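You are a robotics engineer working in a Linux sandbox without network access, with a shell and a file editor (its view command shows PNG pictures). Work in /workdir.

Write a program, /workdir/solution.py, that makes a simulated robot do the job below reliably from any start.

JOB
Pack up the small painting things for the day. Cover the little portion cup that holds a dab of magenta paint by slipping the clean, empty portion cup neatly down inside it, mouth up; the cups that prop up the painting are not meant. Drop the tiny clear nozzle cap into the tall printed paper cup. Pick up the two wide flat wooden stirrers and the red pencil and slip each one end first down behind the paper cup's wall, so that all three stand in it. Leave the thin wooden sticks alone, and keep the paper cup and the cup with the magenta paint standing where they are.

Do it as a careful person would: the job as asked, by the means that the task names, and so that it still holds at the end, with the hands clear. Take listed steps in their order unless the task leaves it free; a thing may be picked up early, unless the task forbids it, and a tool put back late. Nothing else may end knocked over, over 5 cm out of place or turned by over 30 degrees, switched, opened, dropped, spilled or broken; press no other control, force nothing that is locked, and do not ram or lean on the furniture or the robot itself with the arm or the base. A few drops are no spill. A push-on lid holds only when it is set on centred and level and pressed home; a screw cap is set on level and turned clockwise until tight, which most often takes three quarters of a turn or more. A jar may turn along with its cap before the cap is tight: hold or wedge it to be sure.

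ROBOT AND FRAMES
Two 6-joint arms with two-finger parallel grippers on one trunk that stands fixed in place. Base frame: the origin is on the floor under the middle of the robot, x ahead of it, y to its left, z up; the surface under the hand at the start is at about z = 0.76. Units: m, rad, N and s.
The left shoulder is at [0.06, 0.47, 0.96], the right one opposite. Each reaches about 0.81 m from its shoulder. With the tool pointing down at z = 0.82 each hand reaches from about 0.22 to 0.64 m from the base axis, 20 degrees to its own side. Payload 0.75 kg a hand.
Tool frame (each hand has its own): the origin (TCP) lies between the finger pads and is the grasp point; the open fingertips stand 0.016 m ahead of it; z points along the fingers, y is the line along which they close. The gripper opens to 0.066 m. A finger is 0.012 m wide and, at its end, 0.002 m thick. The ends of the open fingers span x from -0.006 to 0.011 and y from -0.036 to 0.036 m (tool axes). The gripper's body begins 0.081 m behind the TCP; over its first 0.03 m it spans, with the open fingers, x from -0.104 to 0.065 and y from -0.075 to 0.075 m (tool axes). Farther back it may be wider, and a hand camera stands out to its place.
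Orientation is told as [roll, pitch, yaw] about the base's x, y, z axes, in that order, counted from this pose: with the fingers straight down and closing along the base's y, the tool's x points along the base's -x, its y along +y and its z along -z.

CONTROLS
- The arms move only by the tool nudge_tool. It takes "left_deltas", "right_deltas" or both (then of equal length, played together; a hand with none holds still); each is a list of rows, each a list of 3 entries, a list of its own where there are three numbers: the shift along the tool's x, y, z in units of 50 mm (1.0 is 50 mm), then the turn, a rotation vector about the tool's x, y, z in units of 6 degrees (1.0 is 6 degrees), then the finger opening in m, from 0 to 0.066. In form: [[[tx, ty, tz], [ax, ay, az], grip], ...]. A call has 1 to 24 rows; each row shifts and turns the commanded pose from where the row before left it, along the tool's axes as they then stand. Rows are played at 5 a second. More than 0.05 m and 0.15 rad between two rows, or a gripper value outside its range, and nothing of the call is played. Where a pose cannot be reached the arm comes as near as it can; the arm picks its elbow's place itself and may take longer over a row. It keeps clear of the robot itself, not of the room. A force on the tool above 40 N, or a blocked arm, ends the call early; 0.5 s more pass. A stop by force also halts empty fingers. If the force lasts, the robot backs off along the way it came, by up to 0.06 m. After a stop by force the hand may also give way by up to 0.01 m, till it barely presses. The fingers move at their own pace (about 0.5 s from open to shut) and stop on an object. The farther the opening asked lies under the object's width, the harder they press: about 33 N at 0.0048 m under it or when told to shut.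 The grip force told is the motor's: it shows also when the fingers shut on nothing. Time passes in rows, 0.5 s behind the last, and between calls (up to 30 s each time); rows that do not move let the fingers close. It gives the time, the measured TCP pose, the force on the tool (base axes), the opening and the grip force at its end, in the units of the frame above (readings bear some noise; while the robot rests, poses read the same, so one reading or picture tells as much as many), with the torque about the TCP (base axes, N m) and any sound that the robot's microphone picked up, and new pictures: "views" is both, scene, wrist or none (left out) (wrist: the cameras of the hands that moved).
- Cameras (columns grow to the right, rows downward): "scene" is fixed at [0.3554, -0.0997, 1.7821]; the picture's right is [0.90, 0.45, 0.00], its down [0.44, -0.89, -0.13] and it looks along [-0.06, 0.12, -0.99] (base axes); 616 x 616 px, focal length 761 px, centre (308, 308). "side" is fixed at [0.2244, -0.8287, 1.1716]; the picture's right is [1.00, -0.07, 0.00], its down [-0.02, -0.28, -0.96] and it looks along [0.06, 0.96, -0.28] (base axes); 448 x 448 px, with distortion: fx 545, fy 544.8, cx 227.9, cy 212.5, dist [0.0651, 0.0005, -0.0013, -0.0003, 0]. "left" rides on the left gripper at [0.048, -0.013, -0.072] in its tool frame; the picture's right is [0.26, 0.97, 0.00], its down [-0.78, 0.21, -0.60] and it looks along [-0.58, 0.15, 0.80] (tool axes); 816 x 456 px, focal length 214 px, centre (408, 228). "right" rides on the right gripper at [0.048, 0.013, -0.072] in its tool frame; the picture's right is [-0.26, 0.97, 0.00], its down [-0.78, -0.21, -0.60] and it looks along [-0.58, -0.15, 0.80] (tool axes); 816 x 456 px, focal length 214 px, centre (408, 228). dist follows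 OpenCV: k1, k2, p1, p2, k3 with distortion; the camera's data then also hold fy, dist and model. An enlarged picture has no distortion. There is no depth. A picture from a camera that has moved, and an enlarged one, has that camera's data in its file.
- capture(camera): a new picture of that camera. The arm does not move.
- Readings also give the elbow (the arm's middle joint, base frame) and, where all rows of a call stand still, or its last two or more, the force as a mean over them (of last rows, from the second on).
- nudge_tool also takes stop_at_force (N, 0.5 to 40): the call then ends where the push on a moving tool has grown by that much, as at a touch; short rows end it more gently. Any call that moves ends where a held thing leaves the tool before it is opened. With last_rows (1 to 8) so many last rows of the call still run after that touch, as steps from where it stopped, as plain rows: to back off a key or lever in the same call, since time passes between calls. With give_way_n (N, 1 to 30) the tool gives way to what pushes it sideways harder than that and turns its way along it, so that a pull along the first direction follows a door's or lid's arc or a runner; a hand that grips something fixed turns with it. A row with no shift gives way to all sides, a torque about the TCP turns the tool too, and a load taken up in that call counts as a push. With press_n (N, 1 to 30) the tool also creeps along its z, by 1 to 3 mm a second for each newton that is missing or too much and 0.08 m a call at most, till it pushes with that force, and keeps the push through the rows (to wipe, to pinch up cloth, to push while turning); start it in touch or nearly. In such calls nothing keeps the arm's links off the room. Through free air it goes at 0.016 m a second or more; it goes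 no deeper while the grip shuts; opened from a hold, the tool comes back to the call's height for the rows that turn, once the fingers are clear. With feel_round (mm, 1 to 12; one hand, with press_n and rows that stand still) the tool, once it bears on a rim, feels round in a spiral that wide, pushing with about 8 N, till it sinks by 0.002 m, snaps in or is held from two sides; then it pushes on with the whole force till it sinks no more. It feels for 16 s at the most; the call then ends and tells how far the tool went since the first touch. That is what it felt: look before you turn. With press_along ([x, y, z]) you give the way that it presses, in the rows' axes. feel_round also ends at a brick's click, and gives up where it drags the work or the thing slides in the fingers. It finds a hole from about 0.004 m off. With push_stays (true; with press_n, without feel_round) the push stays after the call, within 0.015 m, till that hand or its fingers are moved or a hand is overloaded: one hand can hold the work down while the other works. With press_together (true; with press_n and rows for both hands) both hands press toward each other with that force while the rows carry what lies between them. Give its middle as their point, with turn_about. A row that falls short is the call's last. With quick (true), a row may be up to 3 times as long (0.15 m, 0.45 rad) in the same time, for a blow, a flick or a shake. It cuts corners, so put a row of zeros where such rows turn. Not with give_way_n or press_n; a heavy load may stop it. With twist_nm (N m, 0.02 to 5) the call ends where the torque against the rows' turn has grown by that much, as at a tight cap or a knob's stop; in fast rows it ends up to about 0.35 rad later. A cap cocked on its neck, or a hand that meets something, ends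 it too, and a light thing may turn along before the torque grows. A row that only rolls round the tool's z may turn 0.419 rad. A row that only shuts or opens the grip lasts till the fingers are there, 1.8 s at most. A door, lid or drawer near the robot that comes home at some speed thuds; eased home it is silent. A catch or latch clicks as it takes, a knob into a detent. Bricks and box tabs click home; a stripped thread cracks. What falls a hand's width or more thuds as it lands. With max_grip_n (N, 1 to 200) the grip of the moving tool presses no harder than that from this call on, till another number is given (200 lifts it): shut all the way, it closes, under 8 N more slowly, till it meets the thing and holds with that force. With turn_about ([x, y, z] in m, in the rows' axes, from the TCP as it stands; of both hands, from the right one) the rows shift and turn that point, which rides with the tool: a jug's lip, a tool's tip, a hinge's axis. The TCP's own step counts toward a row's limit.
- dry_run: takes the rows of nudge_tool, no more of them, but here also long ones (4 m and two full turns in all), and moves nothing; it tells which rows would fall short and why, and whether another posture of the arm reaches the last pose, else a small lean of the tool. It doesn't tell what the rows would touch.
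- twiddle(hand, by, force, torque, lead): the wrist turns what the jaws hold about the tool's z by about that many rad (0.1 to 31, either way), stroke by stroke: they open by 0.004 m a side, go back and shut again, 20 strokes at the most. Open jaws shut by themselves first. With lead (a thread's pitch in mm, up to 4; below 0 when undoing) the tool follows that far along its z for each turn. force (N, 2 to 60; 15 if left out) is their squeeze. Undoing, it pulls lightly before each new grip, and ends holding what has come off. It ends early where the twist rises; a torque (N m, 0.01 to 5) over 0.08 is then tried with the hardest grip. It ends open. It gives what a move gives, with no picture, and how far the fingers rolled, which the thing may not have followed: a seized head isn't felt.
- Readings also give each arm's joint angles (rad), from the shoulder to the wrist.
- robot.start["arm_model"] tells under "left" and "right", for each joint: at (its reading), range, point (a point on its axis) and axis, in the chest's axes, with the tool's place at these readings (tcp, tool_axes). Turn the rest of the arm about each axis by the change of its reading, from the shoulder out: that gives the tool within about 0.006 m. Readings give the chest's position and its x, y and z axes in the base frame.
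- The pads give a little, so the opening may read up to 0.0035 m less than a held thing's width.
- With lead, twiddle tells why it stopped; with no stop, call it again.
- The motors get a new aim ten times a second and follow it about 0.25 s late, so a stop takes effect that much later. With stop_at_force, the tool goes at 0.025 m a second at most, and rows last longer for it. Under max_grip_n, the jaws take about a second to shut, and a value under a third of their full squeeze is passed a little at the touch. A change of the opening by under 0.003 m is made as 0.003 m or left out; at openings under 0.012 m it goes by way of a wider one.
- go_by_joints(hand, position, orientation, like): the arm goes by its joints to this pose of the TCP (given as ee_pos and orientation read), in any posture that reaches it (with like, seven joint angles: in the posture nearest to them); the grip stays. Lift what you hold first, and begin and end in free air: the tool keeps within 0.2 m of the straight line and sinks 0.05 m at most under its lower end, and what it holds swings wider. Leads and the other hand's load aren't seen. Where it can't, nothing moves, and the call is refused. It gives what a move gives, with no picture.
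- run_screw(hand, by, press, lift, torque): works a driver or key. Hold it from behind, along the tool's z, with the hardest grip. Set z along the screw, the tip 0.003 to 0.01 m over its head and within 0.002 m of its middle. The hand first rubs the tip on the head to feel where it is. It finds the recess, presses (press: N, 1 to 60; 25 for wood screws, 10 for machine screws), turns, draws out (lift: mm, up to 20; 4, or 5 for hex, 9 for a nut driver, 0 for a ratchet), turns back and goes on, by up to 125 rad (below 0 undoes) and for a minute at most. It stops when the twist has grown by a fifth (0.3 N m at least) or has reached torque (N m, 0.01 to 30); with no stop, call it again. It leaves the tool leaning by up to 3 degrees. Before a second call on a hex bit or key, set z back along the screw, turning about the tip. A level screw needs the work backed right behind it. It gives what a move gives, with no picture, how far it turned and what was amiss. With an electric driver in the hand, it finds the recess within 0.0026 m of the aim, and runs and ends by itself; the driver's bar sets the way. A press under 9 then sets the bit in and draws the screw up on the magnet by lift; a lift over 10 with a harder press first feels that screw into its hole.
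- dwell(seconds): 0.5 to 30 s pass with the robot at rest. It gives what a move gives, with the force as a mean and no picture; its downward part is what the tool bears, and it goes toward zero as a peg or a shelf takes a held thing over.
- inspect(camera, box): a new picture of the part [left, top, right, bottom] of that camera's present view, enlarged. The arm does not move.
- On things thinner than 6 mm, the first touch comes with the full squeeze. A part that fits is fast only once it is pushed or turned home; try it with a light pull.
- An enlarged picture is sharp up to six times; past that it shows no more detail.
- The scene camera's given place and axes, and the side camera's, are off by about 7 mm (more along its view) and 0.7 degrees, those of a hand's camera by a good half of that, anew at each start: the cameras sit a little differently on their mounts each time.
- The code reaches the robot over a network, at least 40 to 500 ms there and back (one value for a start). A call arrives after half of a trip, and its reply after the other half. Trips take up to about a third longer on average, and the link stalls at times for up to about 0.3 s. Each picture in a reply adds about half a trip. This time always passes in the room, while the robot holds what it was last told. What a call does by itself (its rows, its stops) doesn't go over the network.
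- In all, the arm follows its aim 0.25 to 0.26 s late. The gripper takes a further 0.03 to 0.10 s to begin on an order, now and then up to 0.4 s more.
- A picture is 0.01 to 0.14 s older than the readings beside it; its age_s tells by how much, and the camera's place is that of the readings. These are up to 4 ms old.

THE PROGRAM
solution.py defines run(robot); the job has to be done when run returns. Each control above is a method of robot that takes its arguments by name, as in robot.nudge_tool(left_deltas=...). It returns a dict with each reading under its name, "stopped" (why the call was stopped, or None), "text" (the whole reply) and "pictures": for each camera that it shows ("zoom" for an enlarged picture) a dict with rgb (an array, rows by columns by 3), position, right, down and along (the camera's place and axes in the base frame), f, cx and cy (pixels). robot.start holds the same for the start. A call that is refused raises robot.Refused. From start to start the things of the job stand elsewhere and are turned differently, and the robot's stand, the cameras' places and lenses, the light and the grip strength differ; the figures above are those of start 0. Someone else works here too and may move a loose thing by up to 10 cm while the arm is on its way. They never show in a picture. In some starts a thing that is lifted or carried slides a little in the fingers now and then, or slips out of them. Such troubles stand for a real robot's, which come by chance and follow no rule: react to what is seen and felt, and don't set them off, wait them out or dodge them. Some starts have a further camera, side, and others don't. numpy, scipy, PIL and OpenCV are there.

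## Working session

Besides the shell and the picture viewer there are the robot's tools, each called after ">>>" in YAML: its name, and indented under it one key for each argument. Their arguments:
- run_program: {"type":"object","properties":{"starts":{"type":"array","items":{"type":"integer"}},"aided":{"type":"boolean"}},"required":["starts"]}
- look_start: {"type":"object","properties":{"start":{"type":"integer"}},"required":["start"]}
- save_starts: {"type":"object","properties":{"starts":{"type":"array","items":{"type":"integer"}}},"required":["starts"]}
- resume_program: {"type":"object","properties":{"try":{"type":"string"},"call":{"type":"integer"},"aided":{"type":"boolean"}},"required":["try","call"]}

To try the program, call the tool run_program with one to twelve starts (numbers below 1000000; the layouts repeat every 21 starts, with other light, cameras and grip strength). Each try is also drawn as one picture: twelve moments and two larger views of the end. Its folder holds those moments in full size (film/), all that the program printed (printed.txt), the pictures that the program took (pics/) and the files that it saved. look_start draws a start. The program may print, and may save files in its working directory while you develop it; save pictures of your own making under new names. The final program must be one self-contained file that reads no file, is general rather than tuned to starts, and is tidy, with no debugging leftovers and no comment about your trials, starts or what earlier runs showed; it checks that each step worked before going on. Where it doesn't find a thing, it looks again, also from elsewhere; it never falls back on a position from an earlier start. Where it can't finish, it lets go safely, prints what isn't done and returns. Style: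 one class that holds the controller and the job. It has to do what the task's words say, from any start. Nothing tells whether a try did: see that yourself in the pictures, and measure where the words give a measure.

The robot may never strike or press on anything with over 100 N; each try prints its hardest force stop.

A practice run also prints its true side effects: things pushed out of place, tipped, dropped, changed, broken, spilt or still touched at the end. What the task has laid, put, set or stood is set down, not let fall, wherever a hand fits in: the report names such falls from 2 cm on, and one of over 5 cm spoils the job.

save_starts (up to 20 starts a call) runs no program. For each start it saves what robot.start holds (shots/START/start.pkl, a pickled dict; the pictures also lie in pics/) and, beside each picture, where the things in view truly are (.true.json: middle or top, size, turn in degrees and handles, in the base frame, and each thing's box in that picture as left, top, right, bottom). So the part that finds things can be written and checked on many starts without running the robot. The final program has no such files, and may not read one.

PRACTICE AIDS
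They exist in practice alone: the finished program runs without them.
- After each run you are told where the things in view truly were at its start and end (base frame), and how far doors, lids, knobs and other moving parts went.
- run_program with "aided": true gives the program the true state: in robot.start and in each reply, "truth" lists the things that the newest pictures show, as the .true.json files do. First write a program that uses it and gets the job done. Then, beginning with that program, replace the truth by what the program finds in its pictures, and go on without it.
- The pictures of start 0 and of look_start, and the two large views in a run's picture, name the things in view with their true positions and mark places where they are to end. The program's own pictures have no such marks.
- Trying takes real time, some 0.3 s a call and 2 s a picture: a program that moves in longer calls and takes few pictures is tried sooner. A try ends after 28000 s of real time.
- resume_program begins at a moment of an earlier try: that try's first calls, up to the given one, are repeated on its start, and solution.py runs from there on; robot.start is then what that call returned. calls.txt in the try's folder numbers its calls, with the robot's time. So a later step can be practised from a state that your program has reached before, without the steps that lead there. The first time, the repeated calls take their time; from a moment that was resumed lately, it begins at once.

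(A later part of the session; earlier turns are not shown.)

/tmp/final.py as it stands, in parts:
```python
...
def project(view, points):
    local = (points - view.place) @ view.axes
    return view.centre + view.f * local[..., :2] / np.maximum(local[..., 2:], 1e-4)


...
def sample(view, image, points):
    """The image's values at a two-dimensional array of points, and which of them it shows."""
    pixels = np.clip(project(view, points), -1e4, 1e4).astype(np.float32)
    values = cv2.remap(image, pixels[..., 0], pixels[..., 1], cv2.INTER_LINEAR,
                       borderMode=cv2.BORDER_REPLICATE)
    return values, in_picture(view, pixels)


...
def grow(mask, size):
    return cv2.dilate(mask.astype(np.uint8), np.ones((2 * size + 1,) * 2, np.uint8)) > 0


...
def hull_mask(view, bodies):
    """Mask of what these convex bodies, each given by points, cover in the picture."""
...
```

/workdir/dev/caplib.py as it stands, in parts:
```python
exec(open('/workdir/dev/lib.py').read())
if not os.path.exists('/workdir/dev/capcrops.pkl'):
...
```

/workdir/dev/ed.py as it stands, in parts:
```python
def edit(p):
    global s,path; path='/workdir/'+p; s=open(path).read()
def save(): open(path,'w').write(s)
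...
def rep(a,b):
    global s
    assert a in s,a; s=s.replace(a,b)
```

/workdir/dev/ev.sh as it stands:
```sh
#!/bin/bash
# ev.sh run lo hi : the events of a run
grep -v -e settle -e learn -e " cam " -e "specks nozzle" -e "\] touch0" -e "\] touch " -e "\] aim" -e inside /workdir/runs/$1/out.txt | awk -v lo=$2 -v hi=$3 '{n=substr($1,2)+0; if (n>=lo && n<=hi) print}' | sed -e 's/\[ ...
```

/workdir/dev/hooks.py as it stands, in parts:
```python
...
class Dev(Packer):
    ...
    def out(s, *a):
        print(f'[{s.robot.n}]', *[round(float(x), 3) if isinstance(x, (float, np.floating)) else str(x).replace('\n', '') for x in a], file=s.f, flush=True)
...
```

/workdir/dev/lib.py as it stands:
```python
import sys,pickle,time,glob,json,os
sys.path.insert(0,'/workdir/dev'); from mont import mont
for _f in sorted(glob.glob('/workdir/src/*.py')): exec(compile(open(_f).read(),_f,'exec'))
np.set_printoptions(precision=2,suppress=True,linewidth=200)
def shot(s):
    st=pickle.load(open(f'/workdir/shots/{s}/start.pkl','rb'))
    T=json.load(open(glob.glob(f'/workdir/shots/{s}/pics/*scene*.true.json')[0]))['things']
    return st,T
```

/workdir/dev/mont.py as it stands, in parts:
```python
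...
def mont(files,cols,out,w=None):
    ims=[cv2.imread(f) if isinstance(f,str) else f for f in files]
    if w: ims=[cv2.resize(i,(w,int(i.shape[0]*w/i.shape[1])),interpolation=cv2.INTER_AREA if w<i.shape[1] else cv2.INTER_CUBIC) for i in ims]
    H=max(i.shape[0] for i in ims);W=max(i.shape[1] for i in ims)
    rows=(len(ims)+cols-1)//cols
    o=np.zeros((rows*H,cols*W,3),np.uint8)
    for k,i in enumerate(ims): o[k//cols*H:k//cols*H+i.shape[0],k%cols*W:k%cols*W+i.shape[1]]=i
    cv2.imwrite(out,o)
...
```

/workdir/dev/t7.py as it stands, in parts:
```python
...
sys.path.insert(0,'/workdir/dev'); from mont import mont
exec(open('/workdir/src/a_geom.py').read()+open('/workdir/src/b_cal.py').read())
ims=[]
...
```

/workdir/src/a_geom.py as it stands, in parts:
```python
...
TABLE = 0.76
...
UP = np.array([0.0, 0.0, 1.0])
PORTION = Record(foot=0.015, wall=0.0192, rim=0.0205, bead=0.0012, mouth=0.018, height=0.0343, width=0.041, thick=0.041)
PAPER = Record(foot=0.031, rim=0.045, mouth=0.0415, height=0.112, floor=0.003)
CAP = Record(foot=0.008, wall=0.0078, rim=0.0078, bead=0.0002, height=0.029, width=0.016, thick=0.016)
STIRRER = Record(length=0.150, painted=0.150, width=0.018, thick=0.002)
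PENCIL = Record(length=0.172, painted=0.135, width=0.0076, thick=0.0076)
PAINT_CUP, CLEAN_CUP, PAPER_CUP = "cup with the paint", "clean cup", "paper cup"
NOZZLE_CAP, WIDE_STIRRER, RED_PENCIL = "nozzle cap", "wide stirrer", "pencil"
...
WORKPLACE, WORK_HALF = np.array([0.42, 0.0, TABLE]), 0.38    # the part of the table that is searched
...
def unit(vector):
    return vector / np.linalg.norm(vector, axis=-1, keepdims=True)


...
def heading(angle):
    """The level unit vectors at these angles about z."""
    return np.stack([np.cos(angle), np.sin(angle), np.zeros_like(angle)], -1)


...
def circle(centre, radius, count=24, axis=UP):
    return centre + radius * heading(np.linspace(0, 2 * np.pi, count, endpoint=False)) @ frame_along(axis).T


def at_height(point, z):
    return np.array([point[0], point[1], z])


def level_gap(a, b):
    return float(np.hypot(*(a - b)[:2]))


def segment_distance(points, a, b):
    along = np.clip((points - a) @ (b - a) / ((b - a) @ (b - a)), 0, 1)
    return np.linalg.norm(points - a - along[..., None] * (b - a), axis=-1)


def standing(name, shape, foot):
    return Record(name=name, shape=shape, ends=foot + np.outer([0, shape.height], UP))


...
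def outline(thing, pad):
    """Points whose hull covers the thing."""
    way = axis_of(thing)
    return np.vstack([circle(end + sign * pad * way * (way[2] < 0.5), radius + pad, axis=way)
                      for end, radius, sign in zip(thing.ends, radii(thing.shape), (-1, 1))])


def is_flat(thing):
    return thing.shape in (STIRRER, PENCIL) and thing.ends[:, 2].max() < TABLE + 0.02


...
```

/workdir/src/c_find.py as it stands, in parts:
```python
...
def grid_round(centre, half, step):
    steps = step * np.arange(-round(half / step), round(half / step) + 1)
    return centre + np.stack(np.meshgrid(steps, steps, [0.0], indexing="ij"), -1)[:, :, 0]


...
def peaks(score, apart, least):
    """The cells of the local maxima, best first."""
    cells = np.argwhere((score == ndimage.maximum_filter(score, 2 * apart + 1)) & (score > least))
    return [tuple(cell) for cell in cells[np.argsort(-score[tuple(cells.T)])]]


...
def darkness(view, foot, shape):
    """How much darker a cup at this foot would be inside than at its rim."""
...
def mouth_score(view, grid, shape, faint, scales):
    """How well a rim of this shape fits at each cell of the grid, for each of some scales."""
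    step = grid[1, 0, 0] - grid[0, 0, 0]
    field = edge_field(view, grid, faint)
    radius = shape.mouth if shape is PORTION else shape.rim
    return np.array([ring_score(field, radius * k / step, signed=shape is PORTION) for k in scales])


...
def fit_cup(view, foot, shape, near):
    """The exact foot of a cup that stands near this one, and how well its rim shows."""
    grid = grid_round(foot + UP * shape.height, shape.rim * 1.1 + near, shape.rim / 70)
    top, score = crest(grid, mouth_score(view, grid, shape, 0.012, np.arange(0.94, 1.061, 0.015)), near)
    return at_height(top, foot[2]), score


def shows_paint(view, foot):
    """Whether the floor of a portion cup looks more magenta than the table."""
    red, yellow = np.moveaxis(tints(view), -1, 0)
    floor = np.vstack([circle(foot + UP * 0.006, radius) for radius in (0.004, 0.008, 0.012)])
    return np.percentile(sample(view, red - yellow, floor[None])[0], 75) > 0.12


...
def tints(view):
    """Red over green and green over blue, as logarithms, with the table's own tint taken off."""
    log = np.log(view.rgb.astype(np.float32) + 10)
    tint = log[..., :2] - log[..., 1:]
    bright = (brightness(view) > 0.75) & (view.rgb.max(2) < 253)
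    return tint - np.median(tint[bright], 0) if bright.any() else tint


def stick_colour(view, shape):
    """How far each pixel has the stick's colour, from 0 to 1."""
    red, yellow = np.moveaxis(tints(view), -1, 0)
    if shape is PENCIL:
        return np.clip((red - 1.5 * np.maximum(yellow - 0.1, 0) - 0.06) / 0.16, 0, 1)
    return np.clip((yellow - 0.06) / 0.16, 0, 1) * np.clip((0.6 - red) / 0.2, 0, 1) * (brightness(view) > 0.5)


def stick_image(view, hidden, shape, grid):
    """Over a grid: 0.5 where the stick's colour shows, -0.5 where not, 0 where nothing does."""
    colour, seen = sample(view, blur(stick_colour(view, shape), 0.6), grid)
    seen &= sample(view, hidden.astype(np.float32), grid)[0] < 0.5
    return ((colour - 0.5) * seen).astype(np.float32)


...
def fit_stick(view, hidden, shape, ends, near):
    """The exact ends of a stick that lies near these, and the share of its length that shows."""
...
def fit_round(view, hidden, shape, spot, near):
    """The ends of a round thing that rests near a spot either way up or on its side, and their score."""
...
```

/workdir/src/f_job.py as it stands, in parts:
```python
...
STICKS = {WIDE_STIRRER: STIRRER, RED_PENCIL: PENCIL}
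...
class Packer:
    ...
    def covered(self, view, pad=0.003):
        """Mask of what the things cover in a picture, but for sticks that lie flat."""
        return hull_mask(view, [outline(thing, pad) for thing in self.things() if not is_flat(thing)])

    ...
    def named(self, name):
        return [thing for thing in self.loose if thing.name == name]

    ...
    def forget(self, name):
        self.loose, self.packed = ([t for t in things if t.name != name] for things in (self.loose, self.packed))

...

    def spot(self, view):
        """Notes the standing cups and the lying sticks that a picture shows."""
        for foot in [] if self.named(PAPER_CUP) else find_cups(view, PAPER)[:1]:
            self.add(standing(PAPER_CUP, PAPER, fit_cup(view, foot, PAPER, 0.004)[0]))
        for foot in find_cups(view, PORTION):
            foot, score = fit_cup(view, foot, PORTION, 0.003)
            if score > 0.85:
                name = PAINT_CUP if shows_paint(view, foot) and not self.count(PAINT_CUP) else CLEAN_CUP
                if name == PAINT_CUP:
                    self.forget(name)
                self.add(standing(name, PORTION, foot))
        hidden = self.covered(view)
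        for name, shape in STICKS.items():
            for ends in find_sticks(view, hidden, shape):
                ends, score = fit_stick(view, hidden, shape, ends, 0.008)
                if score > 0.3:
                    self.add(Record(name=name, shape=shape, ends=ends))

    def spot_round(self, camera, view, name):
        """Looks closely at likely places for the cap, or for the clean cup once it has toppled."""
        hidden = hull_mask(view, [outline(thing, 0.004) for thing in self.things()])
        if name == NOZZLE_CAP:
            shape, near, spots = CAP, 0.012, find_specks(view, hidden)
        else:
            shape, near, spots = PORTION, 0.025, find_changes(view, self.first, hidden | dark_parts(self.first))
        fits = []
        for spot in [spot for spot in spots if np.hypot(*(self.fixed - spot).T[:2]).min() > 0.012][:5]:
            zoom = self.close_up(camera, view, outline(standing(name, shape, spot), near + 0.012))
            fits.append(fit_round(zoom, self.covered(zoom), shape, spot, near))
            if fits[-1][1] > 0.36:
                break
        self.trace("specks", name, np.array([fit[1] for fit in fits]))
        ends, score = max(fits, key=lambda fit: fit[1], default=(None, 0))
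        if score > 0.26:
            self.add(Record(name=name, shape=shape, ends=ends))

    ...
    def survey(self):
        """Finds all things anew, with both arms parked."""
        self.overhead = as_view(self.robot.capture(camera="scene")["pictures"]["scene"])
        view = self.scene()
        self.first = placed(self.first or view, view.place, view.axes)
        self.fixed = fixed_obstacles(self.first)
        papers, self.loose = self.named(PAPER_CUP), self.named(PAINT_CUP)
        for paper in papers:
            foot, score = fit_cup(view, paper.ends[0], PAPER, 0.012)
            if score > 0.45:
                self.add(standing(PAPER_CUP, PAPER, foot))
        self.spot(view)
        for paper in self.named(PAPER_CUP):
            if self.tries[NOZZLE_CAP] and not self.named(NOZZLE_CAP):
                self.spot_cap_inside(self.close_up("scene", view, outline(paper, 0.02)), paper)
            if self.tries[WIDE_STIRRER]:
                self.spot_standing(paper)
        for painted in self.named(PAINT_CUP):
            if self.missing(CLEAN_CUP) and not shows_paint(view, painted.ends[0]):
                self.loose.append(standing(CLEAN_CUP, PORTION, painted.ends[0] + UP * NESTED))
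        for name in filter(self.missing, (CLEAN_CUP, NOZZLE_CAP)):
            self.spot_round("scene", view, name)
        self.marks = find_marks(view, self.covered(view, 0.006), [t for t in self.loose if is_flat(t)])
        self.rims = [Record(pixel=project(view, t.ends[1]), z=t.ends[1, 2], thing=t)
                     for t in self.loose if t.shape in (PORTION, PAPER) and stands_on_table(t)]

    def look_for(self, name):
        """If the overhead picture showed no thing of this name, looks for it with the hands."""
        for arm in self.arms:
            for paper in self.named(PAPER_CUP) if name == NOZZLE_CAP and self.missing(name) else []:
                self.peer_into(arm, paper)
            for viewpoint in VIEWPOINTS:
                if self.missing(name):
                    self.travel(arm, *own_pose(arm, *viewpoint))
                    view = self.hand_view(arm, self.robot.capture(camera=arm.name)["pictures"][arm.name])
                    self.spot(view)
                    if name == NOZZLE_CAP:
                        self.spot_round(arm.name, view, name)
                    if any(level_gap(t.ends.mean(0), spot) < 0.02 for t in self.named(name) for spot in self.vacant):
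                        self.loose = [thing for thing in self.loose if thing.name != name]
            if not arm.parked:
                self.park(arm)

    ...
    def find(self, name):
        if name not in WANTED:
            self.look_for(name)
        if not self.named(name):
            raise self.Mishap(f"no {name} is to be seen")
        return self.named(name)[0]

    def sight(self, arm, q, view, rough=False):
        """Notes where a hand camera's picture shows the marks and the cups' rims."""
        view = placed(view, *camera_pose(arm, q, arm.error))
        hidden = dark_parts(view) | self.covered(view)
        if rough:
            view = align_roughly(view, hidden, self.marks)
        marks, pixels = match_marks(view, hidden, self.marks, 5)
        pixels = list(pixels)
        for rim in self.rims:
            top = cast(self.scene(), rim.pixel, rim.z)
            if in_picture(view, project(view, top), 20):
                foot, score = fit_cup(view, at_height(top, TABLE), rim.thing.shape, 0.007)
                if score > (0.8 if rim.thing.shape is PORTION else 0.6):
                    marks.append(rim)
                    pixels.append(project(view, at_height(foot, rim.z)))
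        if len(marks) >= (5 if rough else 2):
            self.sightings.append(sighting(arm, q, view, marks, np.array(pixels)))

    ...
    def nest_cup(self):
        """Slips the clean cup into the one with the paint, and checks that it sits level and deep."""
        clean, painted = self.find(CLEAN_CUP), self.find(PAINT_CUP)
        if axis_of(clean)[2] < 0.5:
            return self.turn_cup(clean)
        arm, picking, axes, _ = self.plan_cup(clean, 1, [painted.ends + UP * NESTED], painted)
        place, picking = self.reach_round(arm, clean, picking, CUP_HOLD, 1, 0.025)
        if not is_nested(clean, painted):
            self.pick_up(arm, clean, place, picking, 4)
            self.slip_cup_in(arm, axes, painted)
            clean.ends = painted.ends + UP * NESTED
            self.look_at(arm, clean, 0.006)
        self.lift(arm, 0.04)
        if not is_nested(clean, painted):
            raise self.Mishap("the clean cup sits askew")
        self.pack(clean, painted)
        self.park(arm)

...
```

```bash
cd /workdir; cat > dev/e1.py <<'EOF'
exec(open('/workdir/dev/ed.py').read())
edit('src/a_geom.py')
rep("CAP = Record(foot=0.008, wall=0.0078, rim=0.0078, bead=0.0002, height=0.029, width=0.016, thick=0.016)",
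    "CAP = Record(foot=0.0077, wall=0.008, rim=0.0079, bead=0.0001, height=0.027, width=0.016, thick=0.016)")
save()
edit('src/f_job.py')
rep('''                    if any(level_gap(t.ends.mean(0), spot) < 0.02 for t in self.named(name) for spot in self.vacant):
                        self.loose = [thing for thing in self.loose if thing.name != name]
''','')
rep('''    def spot(self, view):
''','''    def doubt(self, ends):
        """What a thing seen here loses in score, for each close look that found nothing at this place."""
        return 0.08 * sum(level_gap(ends.mean(0), spot) < 0.02 for spot in self.vacant)

    def spot(self, view):
''')
rep("                if score > 0.3:\n","                if score - self.doubt(ends) > 0.3:\n")
rep('''            fits.append(fit_round(zoom, self.covered(zoom), shape, spot, near))
''','''            ends, score = fit_round(zoom, self.covered(zoom), shape, spot, near)
            lying_cap = shape is CAP and unit(ends[1] - ends[0])[2] < 0.5      # any two parallel edges look like it
            fits.append((ends, score - self.doubt(ends) - 0.05 * lying_cap))
''')
save()
EOF
python3 dev/e1.py; cat > dev/t43.py <<'EOF'
exec(open('/workdir/dev/lib.py').read())
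cv2.setNumThreads(1)
R=[]
for f in sorted(glob.glob('/workdir/dev/capdata/02*.pkl'))[int(sys.argv[1])::2]:
    row=[]
    for d in pickle.load(open(f,'rb')):
        if d['kind']!='inside': continue
        v=Record(**d['view']); paper=standing('',PAPER,d['spot'])
        hidden = ~hull_mask(v, [circle(paper.ends[1], PAPER.mouth - 0.003)])
        hidden |= grow(stick_colour(v, STIRRER) + stick_colour(v, PENCIL) > 0.7, 4)
        ends, score = fit_round(v, hidden, CAP, paper.ends[0] + UP * PAPER.floor, PAPER.foot - CAP.foot)
        row.append(f"{d['cam'][0]}{d['old']:.2f}>{score:.2f}{'S' if ends[1,2]-ends[0,2]>0.02 else 'L'}".replace('0.','.'))
        if len(row)>=3 and '51' not in f: break
    print(f[-11:-4],*row,flush=True)
EOF
export OMP_NUM_THREADS=1 OPENBLAS_NUM_THREADS=1; time (python3 dev/t43.py 0 & python3 dev/t43.py 1; wait)
```

```text
start40 r.38>.43S s.30>.37S s.33>.43S
start39 r.42>.48S s.41>.49S s.39>.47S
start41 r.46>.45S s.33>.34S s.34>.34S
start42 r.54>.51S s.26>.30S s.25>.31S
start43 r.54>.55L s.35>.49L s.43>.50L
start44 r.45>.48S s.37>.46S s.36>.47S
start46 r.49>.46L s.39>.41L s.40>.39L
start45 r.50>.48L s.37>.37L s.40>.43L
start47 r.48>.48S s.24>.22S s.24>.24S
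start48 r.48>.49S s.48>.48S s.52>.52S
start50 r.49>.49S s.32>.44S s.32>.44S
start49 l.44>.46S s.44>.54S s.46>.52S
start52 r.50>.47S s.31>.36S s.31>.38S
start54 r.42>.46L s.45>.47L s.51>.47L
start56 r.43>.46S s.28>.35S s.29>.34S
start58 r.39>.44S s.34>.39S s.26>.26S
start60 r.38>.40S s.40>.45S s.35>.43S
start51 l.16>.19L s.16>.13L l.20>.20L s.12>.14S l.20>.17L s.12>.13L l.16>.18L s.15>.13L l.15>.17L s.12>.12L l.19>.16L r.19>.16S s.14>.13L s.21>.16L s.19>.18L s.17>.17L
start62 r.41>.45S s.32>.35S s.31>.34S
start53 r.49>.50L s.35>.40L s.35>.37L
start55 l.30>.41L s.38>.46L s.39>.45L
start57 r.45>.46S s.34>.42S s.33>.39S
start59 l.35>.45L s.41>.48L s.42>.52L
start61 r.39>.41S s.29>.41S s.28>.39S
real	1m35.167s
user	2m33.736s
sys	0m7.906s
```

```bash
cd /workdir; cat > dev/t44.py <<'EOF'
import glob,re,numpy as np,collections
M=collections.defaultdict(list)
for d in sorted(glob.glob('/workdir/runs/01[5-8]_*')+glob.glob('/workdir/runs/02[6-9]_*')+glob.glob('/workdir/runs/03*')):
    prev=''
    for l in open(d+'/out.txt'):
        tag=d[14:].replace('_start',':')+l.split()[0]
        if m:=re.match(r'\[\d+\] find_again (.*?) (-?[\d.]+) ',l): M['again '+m[1]+(' nested' if prev=='lower' else '')].append((float(m[2]),tag))
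        if m:=re.match(r'\[\d+\] aim ([\d.]+) ([\d.]+)',l): M['upper'].append((float(m[1]),tag)); M['lower'].append((float(m[2]),tag))
        if m:=re.match(r'\[\d+\] held ([\d.]+)',l): M['held'].append((float(m[1]),tag))
        if m:=re.match(r'\[\d+\] survey (\d+)',l): M['marks'].append((int(m[1]),tag))
        if m:=re.match(r'\[\d+\] learn \[(.*?)\] median ([\d.]+) ([\d.]+)',l): M['inliers'].append((float(m[3]),tag)); M['sightings'].append((len(m[1].split(',')),tag))
        if len(l.split())>1 and 'settle' not in l: prev=l.split()[1]
for k,v in M.items(): v.sort(); print(k,len(v),'median',v[len(v)//2][0],' '.join(f'{a:.2f}@{t}' for a,t in v[:7]))
EOF
python3 dev/t44.py
cat > dev/t45.py <<'EOF'
exec(open('/workdir/dev/lib.py').read())
cv2.setNumThreads(1)
R=[]
for d in sorted(glob.glob('/workdir/runs/01[78]_*')+glob.glob('/workdir/runs/02[6-9]_*'))[int(sys.argv[1])::2]:
    S=[e for e in pickle.load(open(d+'/log.pkl','rb')) if e[0]=='survey']; e=S[1]; v=Record(**e[3]); T=e[4]['things']; r={'run':d[14:]}
    things=[Record(name=n,shape={PAINT_CUP:PORTION,CLEAN_CUP:PORTION,PAPER_CUP:PAPER,NOZZLE_CAP:CAP,**STICKS}[n],ends=x) for n,x in T]
    for shape,key in((PAPER,'paper'),(PORTION,'portion')):
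        grid=grid_round(WORKPLACE+UP*shape.height,WORK_HALF,0.001); score=mouth_score(v,grid,shape,0.01,(0.98,1,1.02)).max(0); pos,neg=[],[0]
        for cell in peaks(score,20,0.2)[:10]:
            foot=at_height(grid[cell],TABLE); s=score[cell]+(shape is PAPER)*0.3*darkness(v,foot,shape)
            (pos if any(t.shape is shape and level_gap(t.ends[0],foot)<0.01 for t in things) else neg).append(s)
        r[key+' rough+']=min(pos); r[key+' rough-']=max(neg)
        r[key+' fit+']=min(fit_cup(v,t.ends[0],shape,0.003)[1] for t in things if t.shape is shape)
    red,yellow=np.moveaxis(tints(v),-1,0)
    for t in things:
        if t.shape is PORTION:
            floor=np.vstack([circle(t.ends[0]+UP*0.006,a) for a in(0.004,0.008,0.012)]); r['paint'+'-+'[t.name==PAINT_CUP]]=np.percentile(sample(v,red-yellow,floor[None])[0],75)
    hid=hull_mask(v,[outline(t,0.003) for t in things if not is_flat(t)])
    for name,shape in STICKS.items():
        r[name+' fit+']=min(fit_stick(v,hid,shape,t.ends,0.008)[1] for t in things if t.shape is shape)
        step=0.002; grid=grid_round(WORKPLACE+UP*shape.thick/2,WORK_HALF,step); image=stick_image(v,hid,shape,grid); offsets=grid_round(np.zeros(3),shape.length/2+0.012,step); sc=[]
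        for angle in np.radians(np.arange(0,180,2.0)):
            along,across=(abs(offsets@heading(angle+turn)) for turn in(0,np.pi/2))
            inner=(along<shape.painted/2)&(across<shape.width/2-0.001); outer=(along<shape.painted/2+0.008)&(across<shape.width/2+0.007); outer&=(along>shape.painted/2+0.002)|(across>shape.width/2+0.002)
            sc.append(cv2.filter2D(image,-1,1.5*inner/inner.sum()-0.5*outer/outer.sum()))
        sc=np.max(sc,0); near=[segment_distance(grid,*t.ends)<0.014 for t in things if t.shape is shape]
        r[name+' rough+']=min(sc[m].max() for m in near); r[name+' rough-']=sc[~np.any(near,0)].max()
    R.append(r)
pickle.dump(R,open(f'/tmp/marg{sys.argv[1]}.pkl','wb'))
EOF
export OMP_NUM_THREADS=1 OPENBLAS_NUM_THREADS=1; time (python3 dev/t45.py 0 & python3 dev/t45.py 1; wait); cat > dev/t46.py <<'EOF'
import pickle
R=sum((pickle.load(open(f'/tmp/marg{p}.pkl','rb')) for p in (0,1)),[])
for k in R[0]:
    if k!='run':
        v=sorted(((r[k],r['run']) for r in R),reverse=k[-1]=='-'); print(k,f'median {v[len(v)//2][0]:.2f} |',' '.join(f'{a:.2f}@{t[9:]}' for a,t in v[:5]))
EOF
python3 dev/t46.py
```

```text
marks 445 median 30 14.00@016:3[243] 14.00@016:3[284] 14.00@017:25[195] 15.00@017:25[161] 16.00@016:3[195] 17.00@017:25[126] 18.00@015:18[252]
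inliers 433 median 0.962 0.88@017:21[60] 0.89@015:19[253] 0.89@015:19[212] 0.89@018:21[38] 0.89@016:2[645] 0.89@017:21[37] 0.90@015:19[169]
sightings 433 median 13 8.00@026:49[38] 9.00@017:25[32] 10.00@015:18[32] 10.00@015:18[34] 10.00@015:19[32] 10.00@015:19[34] 10.00@015:20[34]
again clean cup 136 median 0.985 0.02@026:49[46] 0.03@016:0[158] 0.03@016:4[173] 0.04@016:2[190] 0.05@016:2[94] 0.06@016:2[236] 0.06@016:3[104]
again cup with the paint 54 median 0.931 0.85@026:39[53] 0.87@018:35[52] 0.87@018:33[53] 0.87@027:61[56] 0.88@018:30[52] 0.88@016:4[70] 0.89@017:28[51]
upper 161 median 0.477 0.18@017:21[144] 0.18@017:21[96] 0.19@017:21[70] 0.21@017:21[47] 0.21@017:21[121] 0.35@027:58[56] 0.36@027:58[59]
lower 161 median 0.265 0.19@026:44[71] 0.19@026:39[65] 0.20@026:44[78] 0.20@017:23[70] 0.20@026:42[66] 0.21@018:38[65] 0.22@027:51[65]
again clean cup nested 46 median 0.551 0.43@026:44[84] 0.44@017:23[76] 0.46@018:31[68] 0.47@026:48[66] 0.47@027:52[84] 0.48@017:27[62] 0.49@018:38[71]
again nozzle cap 125 median 0.426 0.01@018:21[85] 0.02@018:32[88] 0.07@016:2[372] 0.08@016:2[407] 0.09@016:2[337] 0.09@016:2[301] 0.12@027:51[146]
again paper cup 83 median 0.584 0.15@016:4[450] 0.16@016:4[407] 0.17@016:4[325] 0.17@016:4[365] 0.17@016:2[497] 0.17@016:4[278] 0.19@016:2[618]
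again wide stirrer 271 median 0.699 0.00@015:20[143] 0.00@016:2[527] 0.00@017:27[136] 0.00@018:35[224] 0.00@018:35[248] 0.00@018:35[271] 0.00@018:35[295]
held 167 median 0.832 0.34@027:59[176] 0.53@017:21[430] 0.56@026:47[127] 0.56@018:37[220] 0.57@017:21[269] 0.57@018:34[192] 0.57@018:38[200]
again pencil 108 median 0.679 0.00@018:31[181] 0.47@015:19[256] 0.47@018:37[203] 0.48@018:29[246] 0.49@018:32[201] 0.50@027:52[202] 0.51@026:47[213]Traceback (most recent call last):
  File "/workdir/dev/t45.py", line 12, in <module>
    r[key+' rough+']=min(pos); r[key+' rough-']=max(neg)
                     ~~~^^^^^
ValueError: min() iterable argument is empty

real	0m59.707s
user	1m21.215s
sys	0m3.742s
Traceback (most recent call last):
  File "/workdir/dev/t46.py", line 2, in <module>
    R=sum((pickle.load(open(f'/tmp/marg{p}.pkl','rb')) for p in (0,1)),[])
  File "/workdir/dev/t46.py", line 2, in <genexpr>
    R=sum((pickle.load(open(f'/tmp/marg{p}.pkl','rb')) for p in (0,1)),[])
                       ~~~~^^^^^^^^^^^^^^^^^^^^^^^^^^
FileNotFoundError: [Errno 2] No such file or directory: '/tmp/marg1.pkl'
```

```bash
cd /workdir; sed -i "s/=min(pos);/=min(pos,default=0);/; s/=min(fit_cup(v,t.ends\[0\],shape,0.003)\[1\] for t in things if t.shape is shape)/=min((fit_cup(v,t.ends[0],shape,0.003)[1] for t in things if t.shape is shape),default=0)/" dev/t45.py; export OMP_NUM_THREADS=1 OPENBLAS_NUM_THREADS=1; python3 dev/t45.py 1 ; python3 dev/t46.py; dev/ev.sh 018_start35 160 330 | cut -c1-130 | head -40; dev/ev.sh 027_start59 160 195
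```

```text
paper rough+ median 1.18 | 0.00@40 0.00@42 0.92@61 1.04@24 1.05@48
paper rough- median 0.48 | 1.03@40 0.81@42 0.70@55 0.67@25 0.67@33
paper fit+ median 0.76 | 0.52@40 0.55@42 0.62@27 0.62@24 0.67@29
portion rough+ median 0.99 | 0.95@51 0.98@47 0.99@27 0.99@22 0.99@58
portion rough- median 0.71 | 0.77@29 0.76@52 0.76@27 0.75@45 0.75@58
portion fit+ median 0.98 | 0.91@51 0.94@22 0.95@22 0.95@27 0.96@57
paint- median -0.01 | 0.02@37 0.00@45 0.00@38 0.00@29 0.00@58
paint+ median 0.87 | 0.21@51 0.28@47 0.47@41 0.48@59 0.49@22
wide stirrer fit+ median 0.96 | 0.94@48 0.94@58 0.95@37 0.95@29 0.95@33
wide stirrer rough+ median 0.91 | 0.87@58 0.88@48 0.88@37 0.88@33 0.89@54
wide stirrer rough- median 0.19 | 0.38@38 0.35@59 0.34@58 0.33@37 0.31@27
pencil fit+ median 1.06 | 0.61@25 0.95@59 0.98@47 1.00@31 1.00@26
pencil rough+ median 0.96 | 0.60@25 0.88@59 0.90@40 0.90@54 0.91@33
pencil rough- median 0.16 | 0.27@35 0.26@53 0.26@60 0.26@26 0.26@40
[165] taken left [392. 219.89 775.79] w 17.1 F [0.2 0.5 5.4] 16.9
[168] lifted left [387.82 220.58 861.14] w 17.1 F [-2.6 1.9 -9.5] 16.9
[169] way -0.439 [-40. 7.] [11.49 -9.64 11. ] [ 0.08 -0.99 -0.09]
[171] STOPPED stopped in row 10 (left hand): the held thing left the tool; the commanded pose is now the measured one
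[171] MISHAP the left arm stopped: stopped in row 10 (left hand): the held thing left the tool; the commanded pose is now the meas
[180] survey 24 er cup[468 -11] pencil[ 448 -147] | packed cup int cap rer 4.5
[204] MISHAP no wide stirrer is to be seen
[208] survey 26 er cup[468 -11] pencil[ 448 -147] | packed cup int cap rer 3.8
[220] plan -0.738 right 0 1 0.209
[224] find_again wide stirrer 0.0 
[224] MISHAP the wide stirrer is not where it was
[233] survey 23 er cup[467 -13] pencil[ 447 -149] | packed cup int cap rer 3.5
[245] plan -0.799 right 1 1 0.209
[248] find_again wide stirrer 0.0 
[248] MISHAP the wide stirrer is not where it was
[256] survey 23 er cup[467 -12] pencil[ 447 -148] | packed cup int cap rer 3.9
[268] plan -1.097 right 0 -1 0.209
[271] find_again wide stirrer 0.0 
[271] MISHAP the wide stirrer is not where it was
[279] survey 27 er cup[467 -12] pencil[ 447 -148] | packed cup int cap rer 3.9
[291] plan -1.199 right 1 -1 0.209
[295] find_again wide stirrer 0.0 
[295] MISHAP the wide stirrer is not where it was
[304] survey 25 er cup[467 -13] pencil[ 447 -149] | packed cup int cap rer 4.0
[316] plan -1.395 right 1 1 0.209
[319] find_again wide stirrer 0.0 
[319] MISHAP the wide stirrer is not where it was
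[327] survey 24 er cup[467 -12] pencil[ 447 -149] | packed cup int cap rer 3.8
[166] taken left [439.86 161.12 776.62] w 17.3 F [ 5.5 -1.8 10.1] 14.9
[169] lifted left [440.54 163.63 861.35] w 17.3 F [-0.4 -0.1 -8.6] 14.9
[170] way -0.964 [ 0.99 -0.16 -0.04]
[173] over left [ 421.27 -65.08 1019.91] w 17.3 F [-0.3 1.9 4.1] 14.6
[176] held 0.344 0.31 
[179] in left [421.64 -65.65 905.59] w 17.3 F [-7. 18.3 7. ] 14.5
[191] survey 24 er cup[476 -54] pencil[ 457 -191] | packed cup int cap rer rer 6.0
[191] plan -1.142 right 0 -1 0.209
[194] find_again pencil 1.076 
```

```bash
cd /workdir; for s in 40 42; do grep -e survey -e "again paper" runs/026_start$s/out.txt | cut -c1-60; done; cat > dev/t47.py <<'EOF'
exec(open('/workdir/dev/lib.py').read())
ims=[]
for run in ('027_start51','026_start47','026_start41','027_start59'):
    S=[e for e in pickle.load(open(f'/workdir/runs/{run}/log.pkl','rb')) if e[0]=='survey']
    red=None
    for e,want in((S[1],PAINT_CUP),(S[1],CLEAN_CUP),(S[2],PAINT_CUP)):
        v=Record(**e[3]); foot=next(x for n,x in e[4]['things'] if n==want)[0]
        red,yellow=np.moveaxis(tints(v),-1,0); m=red-yellow
        floor=np.vstack([circle(foot+UP*0.006,a) for a in(0.004,0.008,0.012)])
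        disc=hull_mask(v,[circle(foot+UP*0.004,0.014)])
        print(run,want,np.percentile(sample(v,m,floor[None])[0],[50,75,90]),np.percentile(m[disc],[75,90,95]))
        c=np.round(project(v,foot+UP*0.02)).astype(int); ims.append(cv2.resize(v.rgb[c[1]-25:c[1]+25,c[0]-25:c[0]+25,::-1],(200,200),interpolation=cv2.INTER_NEAREST))
mont(ims,6,'/workdir/dev/v.png',200)
EOF
python3 dev/t47.py
```

```text
[5] survey 58 er cup[414 -79]  paint[306  39] an cup[406  21
[42] survey 58 er cup[418 -69]  paint[312  59] an cup[413  4
[80] survey 54 er cup[420 -59] tirrer[339 119] tirrer[410 16
[93] find_again paper cup 0.535 [[-0.29 -2.5   0.  ] [-0.29 
[105] survey 57 er cup[420 -62] tirrer[339 119] tirrer[410 1
[148] survey 58 er cup[419 -58] tirrer[410 167] pencil[ 400 
[191] survey 51 er cup[419 -58] pencil[ 400 -195] | packed c
[228] survey 52 er cup[419 -59] | packed cup int cap rer rer
[5] survey 37 er cup[408 -55]  paint[273  62] an cup[379  36
[42] survey 36 er cup[420 -55]  paint[292  61] an cup[398  3
[101] survey 35 er cup[427 -56] tirrer[334 118] tirrer[408 1
[117] find_again paper cup 0.584 [[1.16 2.48 0.  ] [1.16 2.4
[129] survey 34 er cup[427 -56] tirrer[334 119] tirrer[408 1
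[170] survey 34 er cup[428 -56] tirrer[335 119] pencil[ 392 
[206] survey 31 er cup[427 -56] pencil[ 392 -197] | packed c
[241] survey 29 er cup[428 -55] | packed cup int cap rer rer
027_start51 cup with the paint [0.19 0.21 0.23] [0.21 0.24 0.25]
027_start51 clean cup [-0.01 -0.    0.01] [0.   0.02 0.03]
027_start51 cup with the paint [-0.01  0.    0.01] [0.01 0.02 0.03]
026_start47 cup with the paint [0.24 0.28 0.3 ] [0.29 0.32 0.34]
026_start47 clean cup [-0.02 -0.    0.01] [0.   0.01 0.03]
026_start47 cup with the paint [-0.01 -0.    0.01] [0.   0.02 0.03]
026_start41 cup with the paint [0.44 0.47 0.48] [0.46 0.48 0.49]
026_start41 clean cup [-0.01 -0.01 -0.  ] [-0.01  0.    0.  ]
026_start41 cup with the paint [-0.01 -0.    0.  ] [0.   0.01 0.01]
027_start59 cup with the paint [0.46 0.48 0.52] [0.49 0.52 0.55]
027_start59 clean cup [-0.02 -0.01 -0.  ] [-0.    0.01  0.02]
027_start59 cup with the paint [-0.01  0.    0.01] [0.   0.01 0.02]
```

```bash
cd /workdir; cat > dev/e1.py <<'EOF'
exec(open('/workdir/dev/ed.py').read())
edit('src/c_find.py')
rep("floor[None])[0], 75) > 0.12","floor[None])[0], 75) > 0.09")
save()
edit('src/f_job.py')
rep('''                if name == PAINT_CUP:
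                    self.forget(name)
''','''                if name == PAINT_CUP:
                    self.loose = [t for t in self.loose if t.name != name and level_gap(t.ends[0], foot) > 0.02]
''')
rep('''            foot, score = fit_cup(view, paper.ends[0], PAPER, 0.012)
''','''            foot, score = fit_cup(view, fit_cup(view, paper.ends[0], PAPER, 0.012)[0], PAPER, 0.012)
''')
rep('''            if rough:
                self.survey()
''','''            if rough:
                self.loose = []
                self.survey()
''')
rep("        clean, painted = self.find(CLEAN_CUP), self.find(PAINT_CUP)\n","        painted, clean = self.find(PAINT_CUP), self.find(CLEAN_CUP)\n")
save()
EOF
python3 dev/e1.py; python3 dev/final.py /tmp/final.py; dev/build.sh dev/hooks.py; rm -rf runs/00* runs/01[0-4]_*; df -h /workdir | tail -1
```

```text
unused var pose self
unused var holds self
unused var hand_view self
1858 lines; no docstring: ['score', 'score', 'misses', '__init__']
1940 solution.py
/dev/vda        252G   17G   65G  21% /
```

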